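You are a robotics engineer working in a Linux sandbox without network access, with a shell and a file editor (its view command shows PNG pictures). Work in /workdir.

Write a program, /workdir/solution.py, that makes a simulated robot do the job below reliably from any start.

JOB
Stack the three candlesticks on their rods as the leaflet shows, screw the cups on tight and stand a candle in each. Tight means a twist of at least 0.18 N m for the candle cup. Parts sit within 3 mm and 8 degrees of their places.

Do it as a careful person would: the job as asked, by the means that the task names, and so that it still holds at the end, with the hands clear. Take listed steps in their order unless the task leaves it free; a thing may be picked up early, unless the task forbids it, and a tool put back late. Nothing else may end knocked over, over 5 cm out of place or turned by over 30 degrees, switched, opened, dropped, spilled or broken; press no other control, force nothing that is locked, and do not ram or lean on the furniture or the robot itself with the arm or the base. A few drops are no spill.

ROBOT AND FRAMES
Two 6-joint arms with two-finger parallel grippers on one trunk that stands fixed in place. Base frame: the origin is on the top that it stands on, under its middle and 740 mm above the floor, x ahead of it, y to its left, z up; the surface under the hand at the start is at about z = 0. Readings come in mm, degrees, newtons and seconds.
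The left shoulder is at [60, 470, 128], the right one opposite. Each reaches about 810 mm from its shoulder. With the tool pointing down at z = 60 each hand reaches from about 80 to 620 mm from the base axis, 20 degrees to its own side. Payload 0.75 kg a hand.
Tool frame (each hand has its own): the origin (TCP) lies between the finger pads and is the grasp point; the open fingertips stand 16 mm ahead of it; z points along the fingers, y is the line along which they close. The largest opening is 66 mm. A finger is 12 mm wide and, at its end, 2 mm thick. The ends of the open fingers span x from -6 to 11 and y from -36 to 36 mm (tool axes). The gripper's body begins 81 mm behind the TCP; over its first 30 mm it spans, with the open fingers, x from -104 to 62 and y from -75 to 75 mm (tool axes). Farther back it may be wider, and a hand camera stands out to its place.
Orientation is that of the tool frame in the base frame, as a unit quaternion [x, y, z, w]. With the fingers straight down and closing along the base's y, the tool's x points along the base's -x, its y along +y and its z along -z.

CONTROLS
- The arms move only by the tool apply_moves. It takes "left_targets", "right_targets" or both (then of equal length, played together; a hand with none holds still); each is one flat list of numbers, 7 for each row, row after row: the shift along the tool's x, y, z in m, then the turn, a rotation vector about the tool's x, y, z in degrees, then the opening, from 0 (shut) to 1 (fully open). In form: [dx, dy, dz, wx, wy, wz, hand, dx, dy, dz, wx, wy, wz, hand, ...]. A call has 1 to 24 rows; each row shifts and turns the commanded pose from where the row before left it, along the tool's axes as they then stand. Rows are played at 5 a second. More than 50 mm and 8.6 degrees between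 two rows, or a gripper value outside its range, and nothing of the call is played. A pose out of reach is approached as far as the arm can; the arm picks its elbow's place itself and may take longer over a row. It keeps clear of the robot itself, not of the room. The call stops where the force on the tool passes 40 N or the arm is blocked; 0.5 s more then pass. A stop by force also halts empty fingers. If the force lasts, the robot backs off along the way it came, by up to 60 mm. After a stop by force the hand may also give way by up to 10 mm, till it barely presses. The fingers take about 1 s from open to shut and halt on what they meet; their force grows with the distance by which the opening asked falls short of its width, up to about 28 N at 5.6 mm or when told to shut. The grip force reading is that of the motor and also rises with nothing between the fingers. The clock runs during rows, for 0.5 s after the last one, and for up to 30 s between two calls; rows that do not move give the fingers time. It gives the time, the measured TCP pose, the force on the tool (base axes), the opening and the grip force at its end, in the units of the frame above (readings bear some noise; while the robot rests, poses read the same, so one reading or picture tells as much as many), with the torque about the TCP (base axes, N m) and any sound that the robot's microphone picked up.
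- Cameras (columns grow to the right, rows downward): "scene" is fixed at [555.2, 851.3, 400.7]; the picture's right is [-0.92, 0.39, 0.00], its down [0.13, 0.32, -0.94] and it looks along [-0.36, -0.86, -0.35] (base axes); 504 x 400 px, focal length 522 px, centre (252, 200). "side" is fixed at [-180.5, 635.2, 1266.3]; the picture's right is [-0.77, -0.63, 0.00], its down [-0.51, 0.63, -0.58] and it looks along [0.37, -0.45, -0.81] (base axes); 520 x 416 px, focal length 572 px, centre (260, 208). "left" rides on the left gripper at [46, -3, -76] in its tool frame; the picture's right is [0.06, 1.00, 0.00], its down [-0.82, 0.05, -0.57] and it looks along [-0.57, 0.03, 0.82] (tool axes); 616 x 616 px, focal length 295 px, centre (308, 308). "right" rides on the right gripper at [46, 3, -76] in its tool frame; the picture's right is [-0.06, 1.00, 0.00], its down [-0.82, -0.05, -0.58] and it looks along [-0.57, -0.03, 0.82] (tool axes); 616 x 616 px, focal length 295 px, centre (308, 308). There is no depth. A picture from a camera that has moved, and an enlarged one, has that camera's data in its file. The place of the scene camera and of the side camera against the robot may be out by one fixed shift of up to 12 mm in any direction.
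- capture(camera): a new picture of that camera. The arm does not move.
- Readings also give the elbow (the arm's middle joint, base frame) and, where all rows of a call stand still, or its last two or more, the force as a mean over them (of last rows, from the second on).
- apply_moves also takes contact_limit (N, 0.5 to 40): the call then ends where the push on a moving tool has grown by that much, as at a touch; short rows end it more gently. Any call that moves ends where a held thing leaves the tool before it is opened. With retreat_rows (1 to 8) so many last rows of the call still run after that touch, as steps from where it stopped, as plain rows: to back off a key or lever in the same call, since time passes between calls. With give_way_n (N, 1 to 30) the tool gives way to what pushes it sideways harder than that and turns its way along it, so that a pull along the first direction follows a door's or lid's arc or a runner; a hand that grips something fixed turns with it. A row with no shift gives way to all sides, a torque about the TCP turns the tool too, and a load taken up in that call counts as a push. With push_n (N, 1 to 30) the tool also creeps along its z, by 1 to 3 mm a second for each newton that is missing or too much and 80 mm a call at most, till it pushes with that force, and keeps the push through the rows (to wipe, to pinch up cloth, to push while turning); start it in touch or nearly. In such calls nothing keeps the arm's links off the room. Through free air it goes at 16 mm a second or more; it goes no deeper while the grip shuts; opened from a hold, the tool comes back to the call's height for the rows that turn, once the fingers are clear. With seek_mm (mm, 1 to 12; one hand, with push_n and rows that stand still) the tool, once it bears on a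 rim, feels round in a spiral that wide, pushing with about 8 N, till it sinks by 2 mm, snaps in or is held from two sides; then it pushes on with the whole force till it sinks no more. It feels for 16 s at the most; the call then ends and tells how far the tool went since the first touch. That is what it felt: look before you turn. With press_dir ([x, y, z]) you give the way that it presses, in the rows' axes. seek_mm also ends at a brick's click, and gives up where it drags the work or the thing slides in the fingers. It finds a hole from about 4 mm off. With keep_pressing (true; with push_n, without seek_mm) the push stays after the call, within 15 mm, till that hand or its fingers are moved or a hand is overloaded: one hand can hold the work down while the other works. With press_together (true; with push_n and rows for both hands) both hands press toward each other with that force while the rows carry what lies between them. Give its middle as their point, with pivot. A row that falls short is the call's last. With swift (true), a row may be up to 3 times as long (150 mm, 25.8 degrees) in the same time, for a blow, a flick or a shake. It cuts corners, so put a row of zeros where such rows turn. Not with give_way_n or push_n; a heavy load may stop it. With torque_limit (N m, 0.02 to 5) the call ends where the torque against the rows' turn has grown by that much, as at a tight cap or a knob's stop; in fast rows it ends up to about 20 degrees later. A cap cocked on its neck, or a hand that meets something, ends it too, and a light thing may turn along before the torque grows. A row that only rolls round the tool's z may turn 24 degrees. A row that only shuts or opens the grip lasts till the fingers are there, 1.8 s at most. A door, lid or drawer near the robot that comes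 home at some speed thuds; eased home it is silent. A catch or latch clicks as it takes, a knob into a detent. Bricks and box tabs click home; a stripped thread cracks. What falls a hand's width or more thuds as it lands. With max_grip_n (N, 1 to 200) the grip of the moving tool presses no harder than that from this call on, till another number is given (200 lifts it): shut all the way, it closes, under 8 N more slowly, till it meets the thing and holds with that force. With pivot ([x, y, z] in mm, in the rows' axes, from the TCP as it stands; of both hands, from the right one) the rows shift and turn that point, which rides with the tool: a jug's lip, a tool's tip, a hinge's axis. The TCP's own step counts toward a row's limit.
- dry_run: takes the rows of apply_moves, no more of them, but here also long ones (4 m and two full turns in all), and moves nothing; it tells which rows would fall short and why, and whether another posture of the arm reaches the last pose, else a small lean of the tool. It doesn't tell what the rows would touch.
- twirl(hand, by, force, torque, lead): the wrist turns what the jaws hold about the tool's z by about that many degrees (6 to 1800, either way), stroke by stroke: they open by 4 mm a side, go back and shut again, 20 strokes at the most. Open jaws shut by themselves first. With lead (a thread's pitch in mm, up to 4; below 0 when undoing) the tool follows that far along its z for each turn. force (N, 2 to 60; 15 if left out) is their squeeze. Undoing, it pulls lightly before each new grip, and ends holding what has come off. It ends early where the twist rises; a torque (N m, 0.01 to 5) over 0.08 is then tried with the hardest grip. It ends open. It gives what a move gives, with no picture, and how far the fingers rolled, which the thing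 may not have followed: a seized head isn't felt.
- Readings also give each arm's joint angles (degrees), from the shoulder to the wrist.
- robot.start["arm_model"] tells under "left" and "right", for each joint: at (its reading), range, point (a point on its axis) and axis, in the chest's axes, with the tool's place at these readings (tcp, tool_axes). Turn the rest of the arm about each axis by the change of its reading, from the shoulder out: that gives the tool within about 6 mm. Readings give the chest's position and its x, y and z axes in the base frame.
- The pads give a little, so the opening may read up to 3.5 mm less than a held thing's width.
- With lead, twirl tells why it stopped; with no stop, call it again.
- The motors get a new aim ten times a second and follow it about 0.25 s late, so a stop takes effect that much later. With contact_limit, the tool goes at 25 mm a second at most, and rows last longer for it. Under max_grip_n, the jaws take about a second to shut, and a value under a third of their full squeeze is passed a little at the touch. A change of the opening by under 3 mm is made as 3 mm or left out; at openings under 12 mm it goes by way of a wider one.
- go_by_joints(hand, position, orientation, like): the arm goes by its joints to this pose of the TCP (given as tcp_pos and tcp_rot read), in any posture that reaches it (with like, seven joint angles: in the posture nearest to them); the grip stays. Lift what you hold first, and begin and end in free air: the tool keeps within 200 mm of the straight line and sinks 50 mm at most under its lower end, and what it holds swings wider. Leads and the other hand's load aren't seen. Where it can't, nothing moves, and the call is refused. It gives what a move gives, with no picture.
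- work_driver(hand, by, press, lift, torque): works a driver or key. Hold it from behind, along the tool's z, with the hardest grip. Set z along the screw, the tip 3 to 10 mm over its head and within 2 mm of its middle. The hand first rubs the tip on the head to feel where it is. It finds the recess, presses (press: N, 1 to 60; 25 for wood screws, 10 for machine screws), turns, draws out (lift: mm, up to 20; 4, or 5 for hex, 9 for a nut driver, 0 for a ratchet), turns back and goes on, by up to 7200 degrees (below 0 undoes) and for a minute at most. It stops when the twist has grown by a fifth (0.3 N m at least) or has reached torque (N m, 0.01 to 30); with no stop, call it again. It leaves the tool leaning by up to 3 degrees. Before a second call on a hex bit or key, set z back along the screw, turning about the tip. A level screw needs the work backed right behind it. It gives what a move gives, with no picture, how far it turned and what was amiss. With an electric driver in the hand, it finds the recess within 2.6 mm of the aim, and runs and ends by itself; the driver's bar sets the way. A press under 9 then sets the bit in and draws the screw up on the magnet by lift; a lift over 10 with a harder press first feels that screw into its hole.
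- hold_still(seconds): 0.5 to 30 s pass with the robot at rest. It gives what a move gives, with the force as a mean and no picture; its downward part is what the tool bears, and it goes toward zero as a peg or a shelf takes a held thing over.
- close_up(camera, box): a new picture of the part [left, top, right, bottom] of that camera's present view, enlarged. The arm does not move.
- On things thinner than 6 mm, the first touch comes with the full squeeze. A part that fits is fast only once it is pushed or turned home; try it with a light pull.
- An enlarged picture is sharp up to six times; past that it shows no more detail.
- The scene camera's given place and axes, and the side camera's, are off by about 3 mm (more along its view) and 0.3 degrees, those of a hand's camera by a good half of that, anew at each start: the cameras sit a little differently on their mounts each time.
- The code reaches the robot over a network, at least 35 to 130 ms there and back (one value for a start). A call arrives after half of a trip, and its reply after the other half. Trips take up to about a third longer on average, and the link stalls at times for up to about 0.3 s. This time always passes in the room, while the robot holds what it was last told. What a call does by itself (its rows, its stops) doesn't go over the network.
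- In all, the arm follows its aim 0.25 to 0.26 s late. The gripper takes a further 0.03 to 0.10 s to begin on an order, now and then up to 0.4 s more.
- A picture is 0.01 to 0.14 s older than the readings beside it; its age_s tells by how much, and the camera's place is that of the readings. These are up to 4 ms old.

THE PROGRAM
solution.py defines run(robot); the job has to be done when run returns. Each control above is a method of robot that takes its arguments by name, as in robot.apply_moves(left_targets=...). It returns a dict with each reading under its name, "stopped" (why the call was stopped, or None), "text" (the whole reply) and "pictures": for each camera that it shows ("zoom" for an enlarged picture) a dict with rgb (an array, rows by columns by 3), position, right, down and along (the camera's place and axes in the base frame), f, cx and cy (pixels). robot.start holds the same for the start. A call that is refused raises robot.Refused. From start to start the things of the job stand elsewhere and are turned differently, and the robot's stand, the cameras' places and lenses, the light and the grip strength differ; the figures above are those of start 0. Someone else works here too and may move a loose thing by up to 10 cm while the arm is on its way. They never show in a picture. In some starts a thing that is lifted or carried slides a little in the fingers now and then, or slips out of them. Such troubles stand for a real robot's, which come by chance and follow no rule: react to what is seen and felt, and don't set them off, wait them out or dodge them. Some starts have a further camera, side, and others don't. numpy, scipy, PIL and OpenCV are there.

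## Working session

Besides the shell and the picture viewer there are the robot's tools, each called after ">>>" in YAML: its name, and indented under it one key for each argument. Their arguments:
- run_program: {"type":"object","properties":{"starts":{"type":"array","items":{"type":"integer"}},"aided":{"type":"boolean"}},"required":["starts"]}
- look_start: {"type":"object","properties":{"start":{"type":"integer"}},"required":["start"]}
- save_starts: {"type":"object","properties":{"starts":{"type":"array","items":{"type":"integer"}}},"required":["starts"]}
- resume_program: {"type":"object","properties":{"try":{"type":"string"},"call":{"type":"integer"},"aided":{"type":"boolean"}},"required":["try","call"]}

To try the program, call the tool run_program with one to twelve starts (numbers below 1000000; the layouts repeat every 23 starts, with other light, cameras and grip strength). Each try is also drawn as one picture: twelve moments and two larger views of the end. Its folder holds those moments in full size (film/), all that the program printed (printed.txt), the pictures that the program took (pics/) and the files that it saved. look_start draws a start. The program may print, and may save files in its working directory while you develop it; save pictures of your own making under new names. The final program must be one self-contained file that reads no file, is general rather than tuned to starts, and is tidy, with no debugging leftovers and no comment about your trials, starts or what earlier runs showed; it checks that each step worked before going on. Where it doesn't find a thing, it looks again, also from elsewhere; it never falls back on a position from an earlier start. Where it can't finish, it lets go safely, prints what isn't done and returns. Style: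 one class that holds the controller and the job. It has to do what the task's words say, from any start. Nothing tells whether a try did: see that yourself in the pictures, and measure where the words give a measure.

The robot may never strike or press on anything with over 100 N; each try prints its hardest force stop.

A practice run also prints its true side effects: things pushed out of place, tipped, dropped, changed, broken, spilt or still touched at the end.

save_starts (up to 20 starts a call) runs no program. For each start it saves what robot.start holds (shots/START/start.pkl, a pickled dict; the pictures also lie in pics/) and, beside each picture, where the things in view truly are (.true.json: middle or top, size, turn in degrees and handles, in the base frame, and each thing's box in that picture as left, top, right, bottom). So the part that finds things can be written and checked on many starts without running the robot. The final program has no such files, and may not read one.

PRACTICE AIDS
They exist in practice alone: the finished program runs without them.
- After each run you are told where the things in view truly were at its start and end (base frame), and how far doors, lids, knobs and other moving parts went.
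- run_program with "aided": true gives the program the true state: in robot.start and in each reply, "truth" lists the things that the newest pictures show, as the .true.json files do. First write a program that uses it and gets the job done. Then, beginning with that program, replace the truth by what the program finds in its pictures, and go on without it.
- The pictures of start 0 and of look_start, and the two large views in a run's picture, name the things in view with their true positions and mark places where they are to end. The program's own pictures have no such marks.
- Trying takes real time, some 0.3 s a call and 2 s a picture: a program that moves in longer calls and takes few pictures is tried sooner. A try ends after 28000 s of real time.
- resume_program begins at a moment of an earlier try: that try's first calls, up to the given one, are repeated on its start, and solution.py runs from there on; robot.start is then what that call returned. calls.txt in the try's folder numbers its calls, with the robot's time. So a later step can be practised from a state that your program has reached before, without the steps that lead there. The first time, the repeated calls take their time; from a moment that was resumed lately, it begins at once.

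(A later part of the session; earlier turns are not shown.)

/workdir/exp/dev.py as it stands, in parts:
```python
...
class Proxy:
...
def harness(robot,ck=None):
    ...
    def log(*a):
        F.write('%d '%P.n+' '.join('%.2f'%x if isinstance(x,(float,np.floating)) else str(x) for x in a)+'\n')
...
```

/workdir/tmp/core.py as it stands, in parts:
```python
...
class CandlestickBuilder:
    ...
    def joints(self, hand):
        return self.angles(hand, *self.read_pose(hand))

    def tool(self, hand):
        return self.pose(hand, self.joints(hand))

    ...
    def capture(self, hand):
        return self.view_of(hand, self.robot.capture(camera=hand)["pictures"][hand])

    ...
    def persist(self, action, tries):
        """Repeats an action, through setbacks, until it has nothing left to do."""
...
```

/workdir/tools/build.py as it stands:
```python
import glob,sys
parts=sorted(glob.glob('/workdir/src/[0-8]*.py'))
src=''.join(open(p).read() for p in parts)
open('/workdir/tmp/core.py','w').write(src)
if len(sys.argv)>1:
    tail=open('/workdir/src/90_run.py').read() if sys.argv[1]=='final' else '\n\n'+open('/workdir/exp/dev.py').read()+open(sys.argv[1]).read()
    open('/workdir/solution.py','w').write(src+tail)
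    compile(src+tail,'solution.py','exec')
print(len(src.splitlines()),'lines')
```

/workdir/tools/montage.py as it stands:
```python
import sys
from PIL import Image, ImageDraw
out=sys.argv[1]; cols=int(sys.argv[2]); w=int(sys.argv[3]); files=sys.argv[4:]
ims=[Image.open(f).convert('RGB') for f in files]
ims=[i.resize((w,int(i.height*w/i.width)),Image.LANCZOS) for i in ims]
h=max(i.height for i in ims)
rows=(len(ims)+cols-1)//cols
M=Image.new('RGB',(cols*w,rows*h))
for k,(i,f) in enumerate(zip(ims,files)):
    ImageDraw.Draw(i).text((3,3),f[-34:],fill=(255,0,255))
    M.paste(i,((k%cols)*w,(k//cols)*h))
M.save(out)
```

```bash
cd /workdir; cat src/50_plan.py src/60_handle.py | sed -n '420,720p'; cat src/70_job.py src/90_run.py
```

```text
        for hand, side in SIDE.items():
            offsets = tips + UP * (TOOL + 55) - SHOULDER[hand]
            waist = self.solve(hand, tips + UP * 20, facing_down(0))[0][:, 0] * -side
            beyond = (waist - np.radians(max(np.abs(WAIST[hand])) - 1.5)) * np.hypot(*offsets.T[:2])
            lacks.append(np.maximum(np.linalg.norm(offsets, axis=1) - 597, beyond))
        return np.maximum(np.min(lacks, 0), 0).sum()

    def plan_drag(self, origin):
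        """The rod to draw the plank by, the shift, and where the rods' tips will then be."""
        tips, options = np.array([rod.tip for rod in self.rods]), []
        for number, way, length in product(range(3), ring(24), range(5, 66, 5)):
            moved = tips + way * length
            if number != 1:
                trail = tips[number] + (tips[1] - tips[number]) * 2.4
                along = unit((trail - moved[number]) * [1, 1, 0])
                spacing = abs(np.arange(3) - number)[:, None] * ROD_SPACING
                moved[:, :2] = (moved[number] + along * spacing)[:, :2]
            if (np.linalg.norm(moved[1] - origin[1]) > 42
                    or angle_between(moved[2] - moved[0], origin[2] - origin[0]) > 18):
                continue
            plank = self.plank_under(moved)
            crowding = sum(max(RADIUS[part.kind] + 6 - distances(part.centre * [1, 1, 0], plank)[0], 0)
                           for part in self.parts)
            cost = 2 * self.shortfall(moved) + 0.2 * np.linalg.norm(moved - tips) + 0.7 * crowding
            options.append((cost, self.rods[number], way * length, moved))
        return min(options, key=lambda option: option[0], default=(0, None, None, tips))[1:]

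    def draw_plank(self):
        """Slides the plank a little, by a bare rod, if a cup could not be screwed on where it is."""
        origin = np.array([rod.tip for rod in self.rods])
        for _ in range(3):
            lack = self.shortfall(np.array([rod.tip for rod in self.rods]))
            if lack < 3:
                return
            rod, shift, tips = self.plan_drag(origin)
            if self.shortfall(tips) > lack - 2:
                return
            options = [(way, grip) for hand, tilt in product(SIDE, (0, 10, 20, 30))
                       for grip in [self.hold("rod", tilt)]
                       for way in self.ways(hand, grip, rod.tip, UP, 85, self.obstacles(rod))]
            if not options:
                return
            way, grip = min(options, key=lambda option: option[0].cost
                            - 2 * abs(option[0].rotation[:, 1] @ unit(shift)))
            hand = way.hand
            self.arms[hand].gap = self.opening("rod")
            self.travel(hand, way.above)
            self.find_top(hand, rod)
            position, rotation = self.carrying(grip, rod.tip, UP, way.rotation)
            self.close_in(hand, position, rotation, (40, 15, 0))
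            self.set_gap(hand, 0)
            self.rods_known = False
            for share in (0.5, 1, 1):
                self.line(hand, position + shift * share + UP * 2, rotation, 0.1)
                miss = (self.tool(hand)[0] - position - shift * share) * [1, 1, 0]
                self.arms[hand].trim = self.arms[hand].trim - np.clip(0.7 * miss, -6, 6)
            self.relax(hand, 1)
            self.set_gap(hand, self.opening("rod"))
            self.withdraw(hand, 85)
            for each, tip in zip(self.rods, tips):
                self.move_rod(each, tip)
            self.find_rods()

    # ---- Putting parts on the rods -------------------------------------------------------

    def shows(self, hand, points):
        """Which points, given in tool axes, the camera sees past the load and the fingers."""
        arm, load = self.arms[hand], self.arms[hand].load
        sight = arm.eye + (points[:, None] - arm.eye) * np.linspace(0.1, 1, 40)[:, None]
        along = (sight - load.centre) @ load.axis
        aside = np.linalg.norm(cross(sight - load.centre, load.axis), axis=-1)
        margin = RADIUS["cup"] - 2 if load.kind == "candle" else 6
        behind = (abs(along) < HALF[load.kind] + 1) & (aside < RADIUS[load.kind] + margin)
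        balls = self.finger_balls(2 * RADIUS[load.kind])
        apart = np.linalg.norm(sight[:, :, None] - balls[:, :3], axis=-1) - balls[:, 3]
        seen = (points - arm.eye) @ arm.gaze.T
        in_view = abs(seen[:, :2]).max(1) < 0.85 * seen[:, 2]
        return in_view & ~behind.any(1) & (apart.min((1, 2)) > 7)

    def peek(self, hand, rod, like):
        """A posture near the way onto a rod from which the camera sees the rod's top."""
        load = self.arms[hand].load
        entry = self.seat(load.kind, rod)[1]
        position, rotation = self.carrying(load, entry, UP, like)
        offsets = np.array(list(product(range(-60, 41, 10), range(-50, 51, 10), range(12, 61, 8))))
        offsets = offsets @ frame(UP, -rotation[:, 0] + rotation[:, 2]).T
        q, usable = self.solve(hand, position + offsets, rotation)
        points = (entry - UP * HALF[load.kind] - position - offsets) @ rotation
        sight = unit((points - self.arms[hand].eye) @ rotation.T)
        cost = np.linalg.norm(offsets, axis=1) + 50 * np.hypot(*sight.T[:2]) / -sight[:, 2]
        options = np.nonzero(usable & self.shows(hand, points))[0]
        if not len(options):
            return self.solve(hand, position + UP * 14, rotation)[0]
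        options = options[np.argsort(cost[options])][:60]
        free = self.clearance(hand, q[options], 2 * RADIUS[load.kind], self.obstacles(), load)[0]
        return q[options[np.argmin(cost[options] + 10 * np.maximum(11 - free, 0))]]

    def find_top(self, hand, rod):
        """Where the top of a rod, or of the cup on it, is seen to be; None if it is not seen."""
        if self.stack_top(rod) > rod.tip[2]:
            fit = self.sight_cup(hand, self.on_axis(rod, rod.stack[-1].height))
            top = fit and fit.centre + UP * HALF["cup"]
        else:
            fit = self.sight_rod(hand, rod, 6) or self.sight_rod(hand, rod, 20)
            ray = fit and fit.centre - fit.view.eye
            top = fit and fit.view.eye + ray * (rod.tip[2] - fit.view.eye[2]) / ray[2]
        if fit:
            self.move_rod(rod, top)
        return top

    def sight_cup(self, hand, centre):
        return (self.inspect(hand, "cup", centre, [UP], 6, 0.26, 0.3, upright=True)
                or self.inspect(hand, "cup", centre, [UP], 20, 0.19, 0.3, upright=True))

    def load_centre(self, hand):
        position, rotation = self.tool(hand)
        return position + rotation @ self.arms[hand].load.centre

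    def lower(self, hand, start, depth, rotation):
        """Lowers the load from a centre, with a light push if it sticks; gives how far it sank."""
        origin, asked, sunk = start - rotation @ self.arms[hand].load.centre, 0.0, 0.0
        while sunk < depth - 1.5:
            further = min(asked + (7 if sunk < 5 else 22), sunk + 22, depth + min(asked - sunk, 9))
            if further < asked + 1:
                break
            asked = further
            if self.line(hand, origin - UP * asked, rotation, 0.17):
                self.recover(hand)
                return 0.0
            sunk = start[2] - self.load_centre(hand)[2]
        if asked > sunk + 4:
            self.relax(hand)
        return start[2] - self.load_centre(hand)[2]

    def line_up(self, hand, rod):
        """Brings the load just over a rod or its cup; gives the centre at entry and the tool's axes."""
        load = self.arms[hand].load
        for _ in range(3):
            ways = self.fitting_ways(hand, load, rod, 0.7)
            way = self.choose(ways, f"bring a {load.kind} to its rod")
            self.travel(hand, self.peek(hand, rod, way.rotation))
            self.measure_load(hand)
            expected, top = rod.tip, self.find_top(hand, rod)
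            if top is None:
                self.rods_known = False
                raise RuntimeError("a rod was not where it had been")
            if np.linalg.norm(rod.tip - expected) < 5:
                break
        entry = top + UP * HALF[load.kind]
        position, rotation = self.carrying(load, entry, UP, way.rotation)
        tolerance = 0.4 if load.kind in ("cup", "candle") else 0.7
        self.close_in(hand, position, rotation, (12, 8, 5, 4, 3, 2.5, 2), tolerance)
        return entry, rotation

    def put_on(self, hand, rod):
        """Threads the load onto a rod, or stands it in the rod's cup, and checks that it sits."""
        load = self.arms[hand].load
        rest = self.seat(load.kind, rod)[0][2]
        for _ in range(4):
            entry, rotation = self.line_up(hand, rod)
            depth = entry[2] - max(rest + 0.5, self.lowest_release(load, rod))
            sunk = self.lower(hand, entry, depth, rotation)
            if sunk > min(depth - 3, 9):
                break
            self.withdraw(hand, 15 + max(sunk, 0))
        else:
            raise RuntimeError(f"a {load.kind} would not go on")
        self.let_go(hand)
        self.withdraw(hand, max(sunk + 22, HOVER))
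        self.check_seat(hand, load.kind, rod)

    def sits(self, kind, rod, hand=None):
        """Looks whether a part sits in its place, from elsewhere if need be, and counts it."""
        rest = self.seat(kind, rod)[0]
        rod.stack.append(Record(kind=kind, height=rest[2], loose=False))
        top = self.on_axis(rod, max(rod.tip[2], self.stack_top(rod)))
        try:
            for way in [None] * bool(hand) + self.vantages(top, 40):
                if way:
                    hand = way.hand
                    self.travel(hand, way.q)
                fit = self.inspect(hand, kind, rest, cone(UP, 6, 6), 6, colour=0.05)
                scale = [1, 1, 0.5 if kind == "cup" else 0.8]
                if fit and np.linalg.norm((fit.centre - rest) * scale) < 4.5:
                    return True
        except RuntimeError as setback:
            print(f"Setback: {setback}.")
        rod.stack.pop()
        return False

    def check_seat(self, hand, kind, rod):
        if not self.sits(kind, rod, hand):
            self.lose(kind, rod.tip, "did not come to sit in its place")

    # ---- Screwing the cups on ------------------------------------------------------------

    def start_thread(self, hand, rod):
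        """Presses the cup lightly onto its rod and turns it, until it is seen to have gone on."""
        load = self.arms[hand].load
        for _ in range(5):
            entry, rotation = self.line_up(hand, rod)
            self.line(hand, entry - UP * (THREAD_LEAD_IN + 1) - rotation @ load.centre, rotation, 0.17)
            self.relax(hand, PRESS)
            angle = self.joints(hand)[5]
            self.twist(hand, HIGH[hand][5], 0.3, torque_limit=SNUG)
            self.measure_load(hand)
            centre = self.load_centre(hand)
            self.relax(hand)
            if centre[2] < entry[2] - THREAD_LEAD_IN / 2:
                self.let_go(hand)
                return centre
            self.twist(hand, max(angle - 1, LOW[hand][5]), 0.5)  # Frees it, had it just caught.
            self.withdraw(hand, 20)
            self.sync(hand)
        raise RuntimeError("a cup would not go on")

    def regrip(self, hand, rod, angle, pad):
        """Turns the open hand back and takes the cup anew; gives where the cup is."""
        centre = self.on_axis(rod, rod.stack[-1].height)
        self.twist(hand, angle, 0.95)
        fit = self.sight_cup(hand, centre)
        if not fit:
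            self.withdraw(hand, HOVER)
            fit = self.sight_cup(hand, centre)
        if not fit:
            rod.stack.pop()
            self.rods_known = False
            self.lose("cup", centre, "came off its rod")
        self.move_rod(rod, fit.centre)
        rod.stack[-1].height = fit.centre[2]
        grip = self.hold("cup", 0)
        grip.centre[0] = pad
        position, rotation = self.carrying(grip, fit.centre, UP, self.tool(hand)[1])
        self.close_in(hand, position, rotation, (1, 0.5, 0, 0, 0), 0.6)
        self.set_gap(hand, 0)
        return fit.centre

    def stroke(self, hand, by, speed, torque, drift):
        """Turns the cup on and lets go of it; tells whether the twist grew to that torque.

        Meanwhile the hand presses down and against the plank's drift, to keep the plank in place.
        """
        self.relax(hand, PRESS, -np.clip(drift, -6, 6) * [1, 1, 0])
        goal = min(self.arms[hand].aim[5] + np.radians(by), HIGH[hand][5])
        stopped = self.twist(hand, goal, speed, torque_limit=torque)
        if stopped and torque > SNUG:
            self.twist(hand, self.arms[hand].aim[5] + np.radians(6), speed, torque_limit=1.0)
        self.relax(hand)
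        self.set_gap(hand, self.opening("cup"))
        if stopped:
            self.recover(hand)
        return "torque" in (stopped or "")

    def tighten(self, hand, rod):
        """Runs a cup that is on its rod down to the plate, slowly at the end, and tightens it."""
        start, torques = self.on_axis(rod, rod.stack[-1].start), list(TIGHT)
        for _ in range(14):
            drift = self.regrip(hand, rod, LOW[hand][5] + 0.05, 0) - start
            if not self.stroke(hand, 360, 0.4 if drift[2] > -1.8 else 0.22, SNUG, drift):
                continue
            drift = self.regrip(hand, rod, -0.5, PAD_X) - start
            if drift[2] > -2.5:
                self.set_gap(hand, self.opening("cup"))
                continue
            if self.stroke(hand, 45, 0.12, torques[0], drift):
                break
            torques = torques[1:] or torques
        else:
            print("Not done: a cup did not come tight.")
        self.withdraw(hand, HOVER)
        rod.stack.pop()
        self.rods_known = False  # The twists may have shifted the plank.
        self.check_seat(hand, "cup", rod)

    def screw_on(self, hand, rod):
        height = self.start_thread(hand, rod)[2]
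        rod.stack.append(Record(kind="cup", height=height, start=height, loose=True))
        self.tighten(hand, rod)

    def screw_on_again(self, rod):
        """Comes back to a cup that is on its rod but not yet tight."""
        grip, centre = self.hold("cup", 0), self.on_axis(rod, rod.stack[-1].height)
        ways = [way for hand in SIDE
                for way in self.ways(hand, grip, centre, UP, 25, self.obstacles(rod), 0.7)]
        way = self.choose(sorted(ways, key=lambda way: way.cost), "come at a cup on its rod")
        self.arms[way.hand].gap = self.opening("cup")
        self.travel(way.hand, way.above)
        self.tighten(way.hand, rod)

    # ---- The job -------------------------------------------------------------------------

    def move_one(self, kind, rods):
        """Takes one part of a kind to one of the rods, or to a spot on the way there."""
        if not any(part.kind == kind for part in self.parts):
            raise RuntimeError(f"no loose {kind} was found")
        part, rod, picking, fitting = self.next_move(kind, rods)
        easiest = min(picking.values(), default=120)
        if easiest > 25 and self.slide_out(part, easiest):
            return
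        cost, key = self.cheapest(picking, fitting)
        spot = None
        if cost > 25:
            relay_cost, relay_key, *relay_spot = self.relay(part, picking, fitting)
            if relay_cost + 10 < cost:
                key, spot = relay_key, relay_spot
        part.misses += 1
        if key is None:
            raise RuntimeError(f"a {kind} is out of reach")
        hand, tilt = key
        self.pick(hand, part, tilt)
        if spot:
            self.set_down(hand, *spot)
        elif kind == "cup":
            self.screw_on(hand, rod)
        else:
            self.put_on(hand, rod)
        self.chosen, self.shunned = [], self.shunned if spot else []

    def regroup(self):
        """After a setback: frees the hands and finds what is no longer where it was."""
        self.free_hands()
        if not self.rods_known:
            self.find_rods()
        while self.lost:
            self.retrieve(*self.lost.pop())
        for rod in self.rods:
            if any(part.loose for part in rod.stack):
                self.screw_on_again(rod)

    def retrieve(self, kind, near):
        """Looks for a missing part on the table, and then on the rods that are due to get one."""
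        self.search([kind], near)
        for rod in self.open_places(kind, dict(STEPS)[kind]):
            if self.missing(kind) > 0 and self.sits(kind, rod) and kind == "cup":
                rod.stack[-1].loose, rod.stack[-1].start = True, rod.stack[-1].height + 5

    def free_hands(self):
        for hand, arm in self.arms.items():
            if arm.load:
                self.put_aside(hand)

    def persist(self, action, tries):
        """Repeats an action, through setbacks, until it has nothing left to do."""
        for _ in range(tries):
            try:
                if not action():
                    return True
            except RuntimeError as setback:
                print(f"Setback: {setback}.")
            except self.robot.Refused as refusal:
                print(f"Setback: {refusal}")
                for hand in SIDE:
                    self.sync(hand)
            self.chosen, self.shunned = [], self.shunned + self.chosen
        return False

    def open_places(self, kind, numbers):
        return [self.rods[i] for i in numbers if all(part.kind != kind for part in self.rods[i].stack)]

    def advance(self, kind, numbers):
        """Works on a step of the leaflet; tells whether there was anything left to do."""
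        if not any(part.kind == kind and part.misses not in (2, 5) for part in self.parts):
            self.lost = self.lost or [(kind, None)]
        self.regroup()
        rods = self.open_places(kind, numbers)
        if rods:
            outer = [rod for rod in rods if rod is not self.rods[1]]
            self.move_one(kind, outer if outer and kind == "candle" else rods)
        return bool(rods)

    def build(self):
        """Does the whole job, or as much of it as can be done in order."""
        steps = list(STEPS)
        if self.persist(self.survey, 2):
            self.persist(self.draw_plank, 2)
            while steps and self.persist(partial(self.advance, *steps[0]), 10 + 4 * len(steps[0][1])):
                steps.pop(0)
        self.persist(self.free_hands, 3)
        for hand in SIDE:
            self.persist(partial(self.park, hand), 2)
        for kind, numbers in steps:
            count = len(self.open_places(kind, numbers) if self.rods else numbers)
            print(f"Not done: {count} of {len(numbers)} in the step '{kind}'.")


def run(robot):
    cv2.setNumThreads(1)
    CandlestickBuilder(robot).build()
```

```bash
cd /workdir; awk '$1>=1140 && $1<=1212' runs/045_start250/log.txt | cut -c1-220; sed -n '1145,1165p' runs/045_start250/calls.txt | cut -c1-400
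```

```text
1148   inspect candle OK sc 0.35 col 0.60 at [ 119.7 -360.5    8.1] d [-1.8  1.5 -4.2] tilt 87.2
1151 SHORT ar as the arm can: row 2 (row 2: the arm would meet the robot's body; short by 4.0 mm and 0.0 degrees)
1154 REFUSED go_by_joints it found no way there; nothing moved
1157 STOP apply_moves stopped in row 2 (right hand): the force on the tool passed its limit at 53 N (the readings are from after the stop)
1160 SETBACK close_in the right hand met something
1160 MOVE candle t=1756 real=2641 cpu=131
1200   inspect candle OK sc 0.40 col 0.26 at [ 120.8 -360.4   11.1] d [1.1 0.1 2.1] tilt 88.9
1203   CLOSEMISS [2.5 0.8 3.1]
1208   inspect candle OK sc 0.47 col 0.27 at [ 118.1 -315.7   10.6] d [-2.7 -5.4 -0.5] tilt 90.6
1208 MOVE candle t=1778 real=2671 cpu=131
1208 pick right candle [ 118.1 -315.7   10.6] [-1.   0.3 -0. ] tilt 115
1211   inspect candle OK sc 0.34 col 0.85 at [ 119.  -315.7   10.9] d [0.9 0.  0.2] tilt 90.5
1145 1735.1 s apply_moves
1146 1740.5 s apply_moves
1147 1742.0 s apply_moves
1148 1742.1 s close_up
1149 1743.7 s apply_moves
1150 1745.1 s apply_moves
1151 1746.1 s apply_moves
1152 1747.0 s apply_moves
1153 1748.6 s apply_moves
1154 1750.0 s apply_moves
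1155 1751.6 s apply_moves
1156 1752.5 s apply_moves
1157 1753.5 s apply_moves
1158 1755.1 s apply_moves
1159 1755.9 s go_by_joints
1160 1756.0 s dry_run
1161 1756.0 s dry_run
1162 1756.1 s dry_run
1163 1756.2 s dry_run
1164 1756.2 s dry_run
1165 1756.3 s dry_run
```

```bash
cd /workdir; cat exp/dev.py; cat exp/full.py; cat exp/e15.py; cat tmp/q1.py; ls runs/045_start250/tiles | tail -30; ls runs/045_start250/pics | tail -5
```

```text
import pickle,time,os,json,traceback
np.set_printoptions(precision=1,suppress=True,linewidth=220)
VERBOSE=0
class Proxy:
    def __init__(s,robot): s.r=robot; s.n=0; s.start=robot.start; s.Refused=robot.Refused; s.log=None
    def __getattr__(s,name):
        f=getattr(s.r,name)
        def call(**k):
            s.n+=1
            try: r=f(**k)
            except s.Refused as e: s.log('REFUSED',name,str(e)[:200]); raise
            if name=='dry_run': return r
            if 'out of reach' in r['text']: s.log('SHORT',[l for l in r['text'].splitlines() if 'out of reach' in l][0][40:200])
            if r.get('stopped'): s.log('STOP',name,r['stopped'].split('; the comm')[0][:200])
            for l in r['text'].splitlines():
                if name in('apply_moves','go_by_joints') and not l.startswith(('left_','right_','chest','clock','stopped')) and 'out of reach' not in l and 'allow a turn' not in l and 'so far' not in l: s.log('TEXT',l[:150])
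            return r
        return call
def harness(robot,ck=None):
    cv2.setNumThreads(1)
    P=Proxy(robot); F=open('log.txt','w',buffering=1); tiles=[]; t0=time.time()
    def log(*a):
        F.write('%d '%P.n+' '.join('%.2f'%x if isinstance(x,(float,np.floating)) else str(x) for x in a)+'\n')
    P.log=log
    if ck:
        B=CandlestickBuilder.__new__(CandlestickBuilder); P.n,d=pickle.load(open(ck,'rb')); B.lost=[]; B.rods_known=True; B.chosen=[]; B.shunned=[]; B.__dict__.update(d); B.robot=P; B.state=robot.start; [vars(x).setdefault('loose',False) for r in B.rods for x in r.stack]
    else: B=CandlestickBuilder(P)
    B.log=log
    def wrap(name,before=None,after=None):
        f=getattr(B,name,None)
        if f is None: return
        def g(*a,**k):
            if before: before(*a,**k)
            try: r=f(*a,**k)
            except RuntimeError as e:
                if not getattr(e,'told',0): e.told=1; log('SETBACK',name,e)
                raise
            if after: after(r,*a,**k)
            return r
        setattr(B,name,g)
    last={}
    wrap('locate',after=lambda r,*a,**k:last.update(fit=r))
    def insp(r,hand,kind,guess,*a,**k):
        s=last.pop('fit',None)
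        if s is None: return log('  inspect',kind,'out of view')
        log('  inspect',kind,'OK' if r else 'REJECTED','sc',s.score,'col',s.colour,'at',s.centre,'d',s.centre-guess,'tilt %.1f'%angle_between(s.axis,UP))
        v=s.view; size=220; px=B.outline(v,s.kind,s.centre,s.axis,2 if kind=='rod' else 3)[1]; u=(px.min(0)+px.max(0))/2; k=size/2/max(np.abs(px-u).max()*1.3,16)
        im=cv2.resize(cv2.warpAffine(v.rgb,np.array([[2*k,0,size-2*k*(u[0]-.5)-.5],[0,2*k,size-2*k*(u[1]-.5)-.5]]),(2*size,2*size)),(size,size),interpolation=cv2.INTER_AREA)
        for p in (px-u)*k+size/2-.5: cv2.circle(im,tuple(int(x*16) for x in p),10,(0,80,255) if r else (255,0,0),-1,cv2.LINE_AA,4)
        cv2.putText(im,'%d %s %.2f'%(P.n,kind,s.score),(2,12),0,.45,(255,0,255),1,cv2.LINE_AA); os.makedirs('tiles',exist_ok=True); cv2.imwrite('tiles/%04d.jpg'%P.n,im[:,:,::-1])
    wrap('inspect',before=lambda *a,**k:last.pop('fit',0),after=insp)
    def save(*a,**k):
        d={k:v for k,v in vars(B).items() if not callable(v) and k not in('robot','state','groups')}; d['groups']=[]
        pickle.dump((P.n,d),open('ck_%d.pkl'%P.n,'wb'))
    wrap('move_one',before=lambda kind,rods:(save(),log('MOVE',kind,'t=%.0f real=%.0f cpu=%.0f'%(B.state['clock'],time.time()-t0,time.process_time()))))
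    wrap('pick',before=lambda h,p,t:log('pick',h,p.kind,p.centre,p.axis,'tilt',t),after=lambda r,h,p,t:log('  gap',B.finger_gap(h)))
    def ml(r,h):
        l=B.arms[h].load; log('  load',l.centre,'t %.1f y %.1f'%(np.degrees(np.arctan2(-l.axis[0],-l.axis[2])),np.degrees(l.axis[1])))
    wrap('measure_load',after=ml)
    wrap('set_down',before=lambda h,c,a:log('set_down',h,c,a))
    wrap('line_up',after=lambda r,h,rod:log('  lined',r[0],'off',B.load_centre(h)-r[0]))
    wrap('lower',after=lambda r,h,s,d,R,**k:log('  lower',d,'sunk',r,'off',B.load_centre(h)-s,'F',np.array(B.state[h+'_force'])))
    wrap('search',before=lambda kinds,near=None,**k:[q for q in kinds if B.missing(q)>0] and log('search',[q for q in kinds if B.missing(q)>0],near))
    wrap('adopt',after=lambda r,s:log('  adopt',r.kind,r.centre,r.axis,getattr(s,'support',''),[round(float(x.score),2) for x in getattr(s,'sightings',[])] or getattr(s,'score','')))
    wrap('measure_rods',after=lambda r:log('rods',[x.tip for x in B.rods]))
    wrap('plan_drag',after=lambda r,o:(save(),log('DRAG',r[0] and r[0].tip,r[1],r[2][:,:2].ravel())))
    wrap('find_rods',after=lambda r:log('rods',[x.tip for x in B.rods]))
    for n in('lose','find_rods','move_one','put_aside','draw_plank','put_on','screw_on','check_seat','look_again','recover','go','survey','tighten'): wrap(n)
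    wrap('screw_on_again',before=lambda r:log('AGAIN',r.tip))
    def mp(r,views):
        st=np.full((len(views),*PLAN_SHAPE,3),255,np.uint8); n=0
        for l,v in zip(st,views):
            im,c=B.flatten(v,v.rgb,20); l[c]=im[c]; n=n+c
        st.sort(0); B.planim=np.take_along_axis(st,(n//2)[None,...,None],0)[0].copy()
    def drawmap(*a):
        im=B.__dict__.pop('planim')
        for pr in [*B.obstacles(),B.mat]:
            pr=pr.copy(); pr[2]=999; im[abs(distances(np.dstack([B.cells,0*B.cells[...,0]]),pr)[...,0])<1.3]=(0,0,255)
        cv2.imwrite('map.png',im.transpose(1,0,2)[::-1,::-1,::-1])
    wrap('map_table',after=mp); wrap('survey',after=drawmap)
    def ln(r,h,p,R=None,*a,**k):
        if VERBOSE: log('     line miss',B.tool(h)[0]-p,'trim',B.arms[h].trim,B.arms[h].heading.astype(int),'F',np.array(B.state[h+'_force']))
    wrap('line',after=ln)
    wrap('twist',before=lambda h,*a,**k:last.update(p0=B.tool(h)[0]),after=lambda r,h,a,sp,**k:log('  twist to %.0f'%np.degrees(B.joints(h)[5]),k.get('torque_limit',''),'T',B.state[h+'_wrist_torque'][2],'gap',B.finger_gap(h),'moved',B.tool(h)[0]-last.get('p0',0)))
    def gm(r,h,goal):
        m=B.tool(h)[0]-B.pose(h,goal)[0]
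        if np.linalg.norm(m)>9: log('  GOMISS',m)
    wrap('go',after=gm)
    def cm(r,h,p,R,hs,*a,**k):
        m=B.tool(h)[0]-p-B.way_out(h,p,R)*hs[-1]
        if np.linalg.norm(m)>4 and not a: log('  CLOSEMISS',m)
    wrap('close_in',after=cm)
    B.save=save
    return B
def run(robot):
    B=harness(robot)
    try: B.build()
    except Exception as e: B.log(traceback.format_exc()); print(repr(e))
    B.log('END t=%.0f cpu=%.0f rss=%d'%(B.state['clock'],time.process_time(),__import__('resource').getrusage(0).ru_maxrss/1024)); B.save()
CK={'037_start135':'040_start135/ck_94','032_start112':None,'032_start100':None,'032_start98':None,'034_start130':None}
def run(robot):
    import glob,re
    for s in CK:
        j=json.load(open(f'/workdir/runs/{s}/pics/000_scene.json'))
        if np.allclose(j['position'],robot.start['pictures']['scene']['position'],atol=.2): name=s
    f='/workdir/runs/'+CK[name]+'.pkl' if CK[name] else sorted(glob.glob('/workdir/runs/'+name+'/ck_*.pkl'),key=lambda f:int(re.findall(r'\d+',f)[-1]))[0]
    B=harness(robot,f); B.robot.n=0; B.log('start',name); L=int(name.split('start')[1])%23
    B.fixtures=[f for f in B.fixtures if f[3]!=105]+[prism(s+[7,0,0],22,size=(204,85),yaw=y) for s in SHOULDER.values() for y in np.radians([0,45,90,135])]
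    for r in B.rods: r.stack=[]
    try:
        for h in SIDE: B.arms[h].gap=66; B.arms[h].parked=False; B.sync(h)
        for h in SIDE: B.park(h)
        B.parts=[p for p in B.parts if p.centre[0]<530 or p.axis[2]>.5]
        if L==15:
            B.persist(lambda:B.move_one('small bead',[B.rods[1]]) or not B.rods[1].stack,6)
        else:
            p=min(B.parts,key=lambda p:np.linalg.norm(p.centre-[121,-359,11])); B.forget(p); B.search(['candle'],np.array([121.,-359,11]))
            p=min(B.parts,key=lambda p:np.linalg.norm(p.centre-[121,-359,11]))
            for q in B.parts: q.misses=0 if q is p else 9
            B.rods[1].stack=[Record(kind='cup',height=100,loose=False)]
            def step():
                c=[q for q in B.parts if q.kind=='candle' and q.misses<9]
                if c and c[0].axis[2]<.5: B.free_hands(); B.move_one('candle',[B.rods[1]]); return True
            B.persist(step,6)
        for h in SIDE: B.park(h)
    except Exception as e: B.log(traceback.format_exc()); print(repr(e))
    B.log('END t=%.0f'%B.state['clock']); B.save()
import sys,pickle; sys.path.insert(0,'/workdir/tmp')
from core import *
np.set_printoptions(precision=1,suppress=True,linewidth=200)
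def ck(p):
    B=CandlestickBuilder.__new__(CandlestickBuilder); n,d=pickle.load(open(p,'rb')); B.__dict__.update(d); B.barred=lambda g,w:False; return B
if __name__=='__main__':
  for n in (469,484,1360):
    B=ck('runs/032_start112/ck_%d.pkl'%n)
    a=B.arms['right']; print(n,np.degrees(a.aim),[x for x in B.links('right',a.aim)[:3]])
  print(np.array(B.fixtures)); print(B.mat)
def rebase(B):
    B.fixtures=[f for f in B.fixtures if f[3]!=105]+[prism(s+[7,0,0],22,size=(204,85),yaw=y) for s in SHOULDER.values() for y in np.radians([0,45,90,135])]
1042.jpg
1047.jpg
1053.jpg
1055.jpg
1061.jpg
1067.jpg
1073.jpg
1076.jpg
1082.jpg
1088.jpg
1094.jpg
1096.jpg
1097.jpg
1107.jpg
1148.jpg
1200.jpg
1208.jpg
1211.jpg
1217.jpg
1220.jpg
1226.jpg
1229.jpg
1235.jpg
1238.jpg
1244.jpg
1246.jpg
1252.jpg
1254.jpg
1255.jpg
1267.jpg
990_zoom.png
992_zoom.json
992_zoom.png
993_zoom.json
993_zoom.png
```

View /workdir/runs/045_start250/film.png

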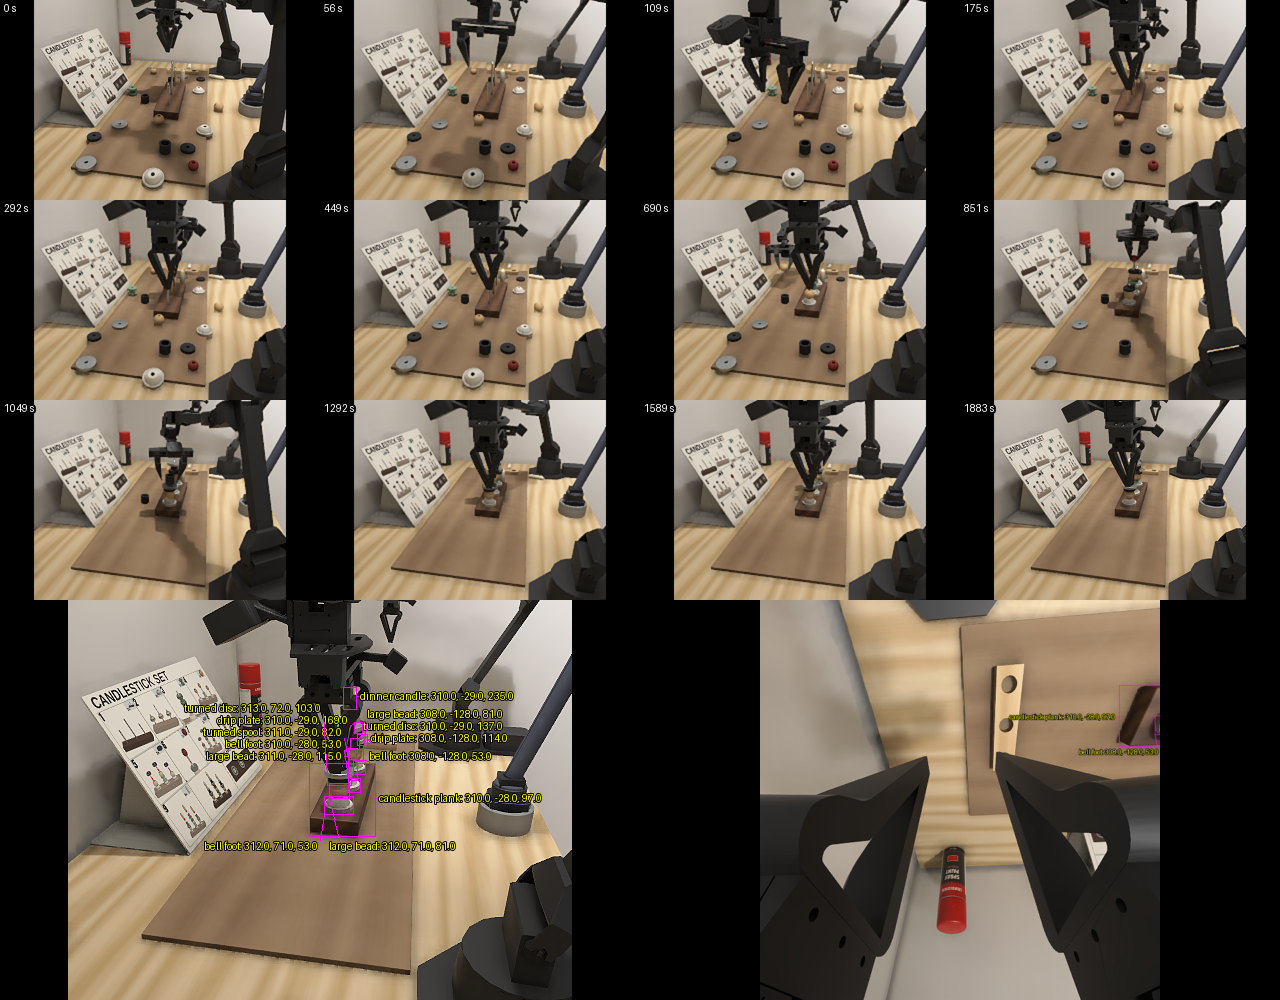

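```bash
cd /workdir; cat > exp/e16.py <<'E'
def run(robot):
    global VERBOSE
    VERBOSE=1
    B=harness(robot,'/workdir/runs/045_start250/ck_1107.pkl')
    f=B.play
    def play(hand,cmds,**k):
        r=f(hand,cmds,**k)
        p,R=B.tool(hand)
        B.log('   play',hand,'tcp',p,'z',R[:,2]*10,'y',R[:,1]*10,'q',np.degrees(B.joints(hand)),'cmd',np.degrees(np.array(cmds)[-1]),'F',np.array(B.state[hand+'_force']),'T',np.array(B.state[hand+'_wrist_torque'])*10,r)
        if r and 'force' in r:
            B.log(B.state['text'])
            B.robot.capture(camera='right')
            for c in ('scene','side'):
                if c in robot.start['pictures'] or c=='scene':
                    pic=B.robot.capture(camera=c)['pictures'][c]
                    d=p-np.array(pic['position']); u=np.array([d@pic['right'],d@pic['down']])/(d@pic['along'])*pic['f']+[pic['cx'],pic['cy']]
                    B.robot.close_up(camera=c,box=[int(u[0]-50),int(u[1]-70),int(u[0]+50),int(u[1]+30)])
        return r
    B.play=play
    try:
        for i in range(2):
            B.persist(partial(B.advance,'candle',(0,1,2)),1)
    except Exception as e: B.log(traceback.format_exc()); print(repr(e))
    B.log('END t=%.0f'%B.state['clock'])
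E
python3 tools/build.py exp/e16.py
```

```text
1989 lines
```

>>> resume_program:
  try: "045_start250"
  call: 1107

```text
start 250: the program ran to its end; ended at 1772 s after 89 calls; force stops 1, the hardest at 46 N; side effects: none; picture: runs/046_start250/film.png
truly, at the start (base frame, mm): candlestick plank middle [315.0, -15.0, 97.0], turned -90.0 degrees; bell foot middle [209.0, -138.0, 21.0], turned 39.0 degrees; large bead middle [458.0, -350.0, 25.0], turned -21.0 degrees; turned disc middle [205.0, -301.0, 15.0], turned -157.0 degrees; drip plate middle [298.0, -326.0, 14.0], turned -64.0 degrees; dinner candle middle [121.0, -359.0, 11.0], turned -107.0 degrees; bell foot middle [297.0, 442.0, 19.0], turned -158.0 degrees; turned spool middle [492.0, -56.0, 26.0], turned -13.0 degrees; large bead middle [333.0, 170.0, 25.0], turned 173.0 degrees; turned disc middle [514.0, 297.0, 15.0], turned -110.0 degrees; small bead middle [203.0, 382.0, 20.0], turned 16.0 degrees; drip plate middle [460.0, 210.0, 14.0], turned -177.0 degrees; dinner candle middle [291.0, -221.0, 52.0], turned 108.0 degrees; bell foot middle [177.0, 198.0, 21.0], turned 99.0 degrees; large bead middle [126.0, 11.0, 18.0], turned 108.0 degrees; turned disc middle [223.0, 303.0, 15.0], turned -96.0 degrees
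truly, at the end (base frame, mm): candlestick plank middle [310.0, -29.0, 97.0], turned -91.0 degrees; bell foot middle [308.0, -128.0, 53.0], turned 125.0 degrees; large bead middle [311.0, -28.0, 115.0], turned 17.0 degrees; turned disc middle [308.0, -128.0, 103.0], turned -180.0 degrees; drip plate middle [308.0, -128.0, 114.0], turned -87.0 degrees; dinner candle middle [120.0, -316.0, 11.0], turned -107.0 degrees; bell foot middle [310.0, -28.0, 53.0], turned 92.0 degrees; turned spool middle [311.0, -29.0, 82.0], turned -6.0 degrees; large bead middle [312.0, 71.0, 81.0], turned -152.0 degrees; turned disc middle [310.0, -29.0, 137.0], turned -139.0 degrees; small bead middle [310.0, -29.0, 153.0], turned 123.0 degrees; drip plate middle [310.0, -29.0, 169.0], turned 131.0 degrees; dinner candle middle [308.0, -129.0, 180.0], turned 115.0 degrees; bell foot middle [312.0, 71.0, 53.0], turned 121.0 degrees; large bead middle [308.0, -128.0, 81.0], turned -146.0 degrees; turned disc middle [313.0, 72.0, 103.0], turned -160.0 degrees
Setback: the right hand met something.
```

```bash
cd /workdir; grep -v "line miss" runs/046_start250/log.txt | cut -c1-330 | head -70; ls runs/046_start250/pics
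```

```text
1107 MOVE candle t=1729 real=0 cpu=2
1145    play left tcp [261.2 467.8 289.1] z [ -0.   0. -10.] y [ 0.1 10.   0. ] q [ -0.1 -28.  104.9  -3.3 103.4  -2.1] cmd [  0.9 -29.4 104.9  -3.5 103.7  -1.9] F [10.2 -0.6  6.5] T [-1.1 -3.8 -0.2] None
1147    play right tcp [ 174.2 -353.7   65.9] z [-2.  -3.7 -9.1] y [-2.5 -8.8  4.1] q [  52.1   -9.3  137.9   -6.2   74.7 -109.6] cmd [  52.2   -9.2  138.    -6.3   74.6 -109.5] F [1.6 0.  6.3] T [-2.3  1.6 -0.7] None
1148   inspect candle OK sc 0.40 col 0.64 at [ 122.7 -360.7   10.9] d [ 1.2  1.3 -1.3] tilt 89.4
1149    play right tcp [ 161.5 -359.    40.3] z [-1.3 -3.9 -9.1] y [-2.7 -8.7  4.1] q [  57.4   -8.2  143.1   -8.6   67.7 -101.9] cmd [  57.6   -8.2  143.2   -8.9   67.7 -101.8] F [2.6 2.2 4.3] T [-2.2  1.9 -1. ] None
1150    play right tcp [ 156.9 -360.4   30.8] z [-1.1 -3.9 -9.2] y [-2.8 -8.7  4. ] q [  58.6   -7.5  144.9   -8.7   64.8 -100.4] cmd [  58.4   -6.9  145.6   -8.6   64.1 -100.8] F [ 2.5  7.7 31.1] T [-0.9 -0.3 -0.6] None
1151 SHORT ar as the arm can: row 2 (row 2: the arm would meet the robot's body; short by 4.0 mm and 0.0 degrees)
1151 STOP apply_moves stopped in row 3 (right hand): the force on the tool passed its limit at 46 N (the readings are from after the stop)
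1151    play right tcp [ 156.7 -360.8   31. ] z [-1.1 -3.8 -9.2] y [-2.8 -8.7  4. ] q [ 58.9  -8.  145.2  -9.   64.6 -99.9] cmd [  58.9   -6.   147.6   -8.6   61.3 -100. ] F [-0.9  2.  10.3] T [ 3.6 -2.   0. ] stopped in row 3 (right hand): the force on the tool passed its limit at 46 N (the readings are from after the stop); th
1151 clock: 1746.1
left_tcp_pos: [260.9, 459.1, 289.3]
left_tcp_rot: [-0.012, 1.0, -0.028, -0.004]
left_force: [-1.5, 1.4, -4.3]
left_wrist_torque: [-0.04, -0.26, -0.03]
left_finger_gap: 35.5
left_gripper_force: 0.1
left_joint angles: [0.0, -28.3, 0.0, 105.1, 3.3, 103.6, 2.0]
left_elbow: [-30.1, 470.1, 420.0]
right_tcp_pos: [160.9, -357.5, 29.3]
right_tcp_rot: [0.971, -0.135, -0.007, 0.199]
right_force: [-0.9, 2.0, 10.3]
right_wrist_torque: [0.36, -0.2, 0.0]
right_finger_gap: 34.2
right_gripper_force: 0.0
right_joint angles: [58.8, -7.9, 0.0, 145.2, -9.0, 64.6, -99.9]
right_elbow: [69.2, -454.9, 433.2]
right hand out of reach, approached as far as the arm can: row 2 (row 2: the arm would meet the robot's body; short by 4.0 mm and 0.0 degrees)
right joints allow a turn about the tool's z of: [270.0, -70.0]
chest position: [0.0, -0.1, 127.9]
chest axes: [[1.0, 0.0, 0.0001], [0.0, 1.0, -0.0002], [-0.0001, 0.0002, 1.0]]
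stops so far: 1, the hardest at 46 N
stopped in row 3 (right hand): the force on the tool passed its limit at 46 N (the readings are from after the stop); the commanded pose is now the measured one
1155    play right tcp [ 156.6 -361.    31. ] z [-1.1 -3.8 -9.2] y [-2.8 -8.7  4. ] q [ 58.8  -8.  145.2  -9.   64.6 -99.8] cmd [ 58.9  -8.6 144.8  -9.   64.8 -99.9] F [-1.7 -3.2  4.9] T [ 2.5 -2.3  0.9] None
1156    play right tcp [ 156.  -361.2   49.7] z [-1.1 -3.9 -9.1] y [-2.8 -8.7  4. ] q [  59.   -11.2  143.6   -8.7   69.7 -100.7] cmd [  59.   -12.9  142.9   -8.6   70.2 -100.7] F [ 0.8  2.4 -7.9] T [ 0.8 -0.8  0.2] None
1157 SETBACK close_in the right hand met something
1157 MOVE candle t=1750 real=25 cpu=2
1187    play right tcp [ 178.3 -354.4   67.8] z [-1.2 -3.7 -9.2] y [ 2.8  8.8 -3.9] q [ 54.6 -11.2 138.8  -9.4  73.5  74.9] cmd [ 54.5 -11.2 139.   -9.5  73.2  74.8] F [0.6 2.2 5.7] T [-2.4  2.2 -0.6] None
1188   inspect candle OK sc 0.39 col 0.67 at [ 121.  -360.4   11.2] d [-1.7  0.2  0.3] tilt 89.0
1189    play right tcp [ 165.  -360.    45.8] z [-1.2 -3.7 -9.2] y [ 2.8  8.8 -3.9] q [ 56.5  -9.9 143.1  -9.   68.2  77.3] cmd [ 56.6  -9.9 143.3  -8.8  67.9  77.1] F [ 2.  -0.1  5.5] T [-3.1  1.1  0.5] None
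1190    play right tcp [ 157.5 -364.9   30.7] z [-1.1 -3.8 -9.2] y [ 2.8  8.8 -3.9] q [ 57.5  -8.6 145.8  -8.8  64.3  78.7] cmd [ 57.6  -8.7 145.9  -8.6  64.2  78.4] F [2.6 0.  6.3] T [-3.4  1.2  0.6] None
1191    play right tcp [ 156.1 -365.3   28.1] z [-1.1 -3.8 -9.2] y [ 2.8  8.8 -3.9] q [ 57.8  -8.3 146.2  -8.8  63.6  79. ] cmd [ 58.3  -7.9 147.   -8.4  62.5  79.1] F [2.4 0.8 6.1] T [-2.9  0.5  0.9] None
1191   CLOSEMISS [2.3 0.9 3.8]
1192    play right tcp [ 155.6 -365.2   27.8] z [-1.2 -3.7 -9.2] y [ 2.8  8.8 -3.9] q [ 57.5  -8.4 146.3  -8.5  63.5  78.5] cmd [ 58.3  -7.9 147.   -8.4  62.5  79.1] F [2.8 0.7 3.9] T [ 0.1 -0.1  0.2] None
1193    play right tcp [ 154.9 -320.7   27.2] z [-1.1 -3.9 -9.2] y [ 2.7  8.7 -4. ] q [ 63.7  -1.3 138.6  -6.5  65.2  83. ] cmd [ 64.5  -0.4 138.2  -5.7  63.7  83.6] F [ -2.8 -15.   14.7] T [-0.4 -0.9  1.9] None
1194    play right tcp [ 153.3 -315.8   24.7] z [-1.2 -3.8 -9.2] y [ 2.8  8.8 -3.9] q [ 64.1  -0.6 138.2  -5.8  64.5  83.5] cmd [ 64.5  -0.4 138.2  -5.7  63.7  83.6] F [-2.  -6.3  3.1] T [-3.2  1.1  0.6] None
1195    play right tcp [ 162.5 -298.1   70.5] z [-1.2 -3.7 -9.2] y [ 2.7  8.8 -3.8] q [ 63.9  -4.6 131.   -5.4  75.   81.9] cmd [ 64.2  -5.8 130.8  -5.4  74.9  82.3] F [-1.7 -0.2 -8. ] T [ 3.  -2.4  0.4] None
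1196   inspect candle OK sc 0.48 col 0.58 at [ 119.7 -316.7   10.5] d [-1.3 -6.2 -0.7] tilt 90.2
1196 END t=1772
1173_zoom.json
1173_zoom.png
1214_zoom.json
1214_zoom.png
1218_right.json
1218_right.png
1219_scene.json
1219_scene.png
1220_zoom.json
1220_zoom.png
1254_zoom.json
1254_zoom.png
1262_zoom.json
1262_zoom.png
```

```bash
cd /workdir; python3 tools/montage.py tmp/m.png 3 560 runs/046_start250/pics/1218_right.png runs/046_start250/pics/1220_zoom.png runs/046_start250/pics/1214_zoom.png
```

```text
(no output)
```

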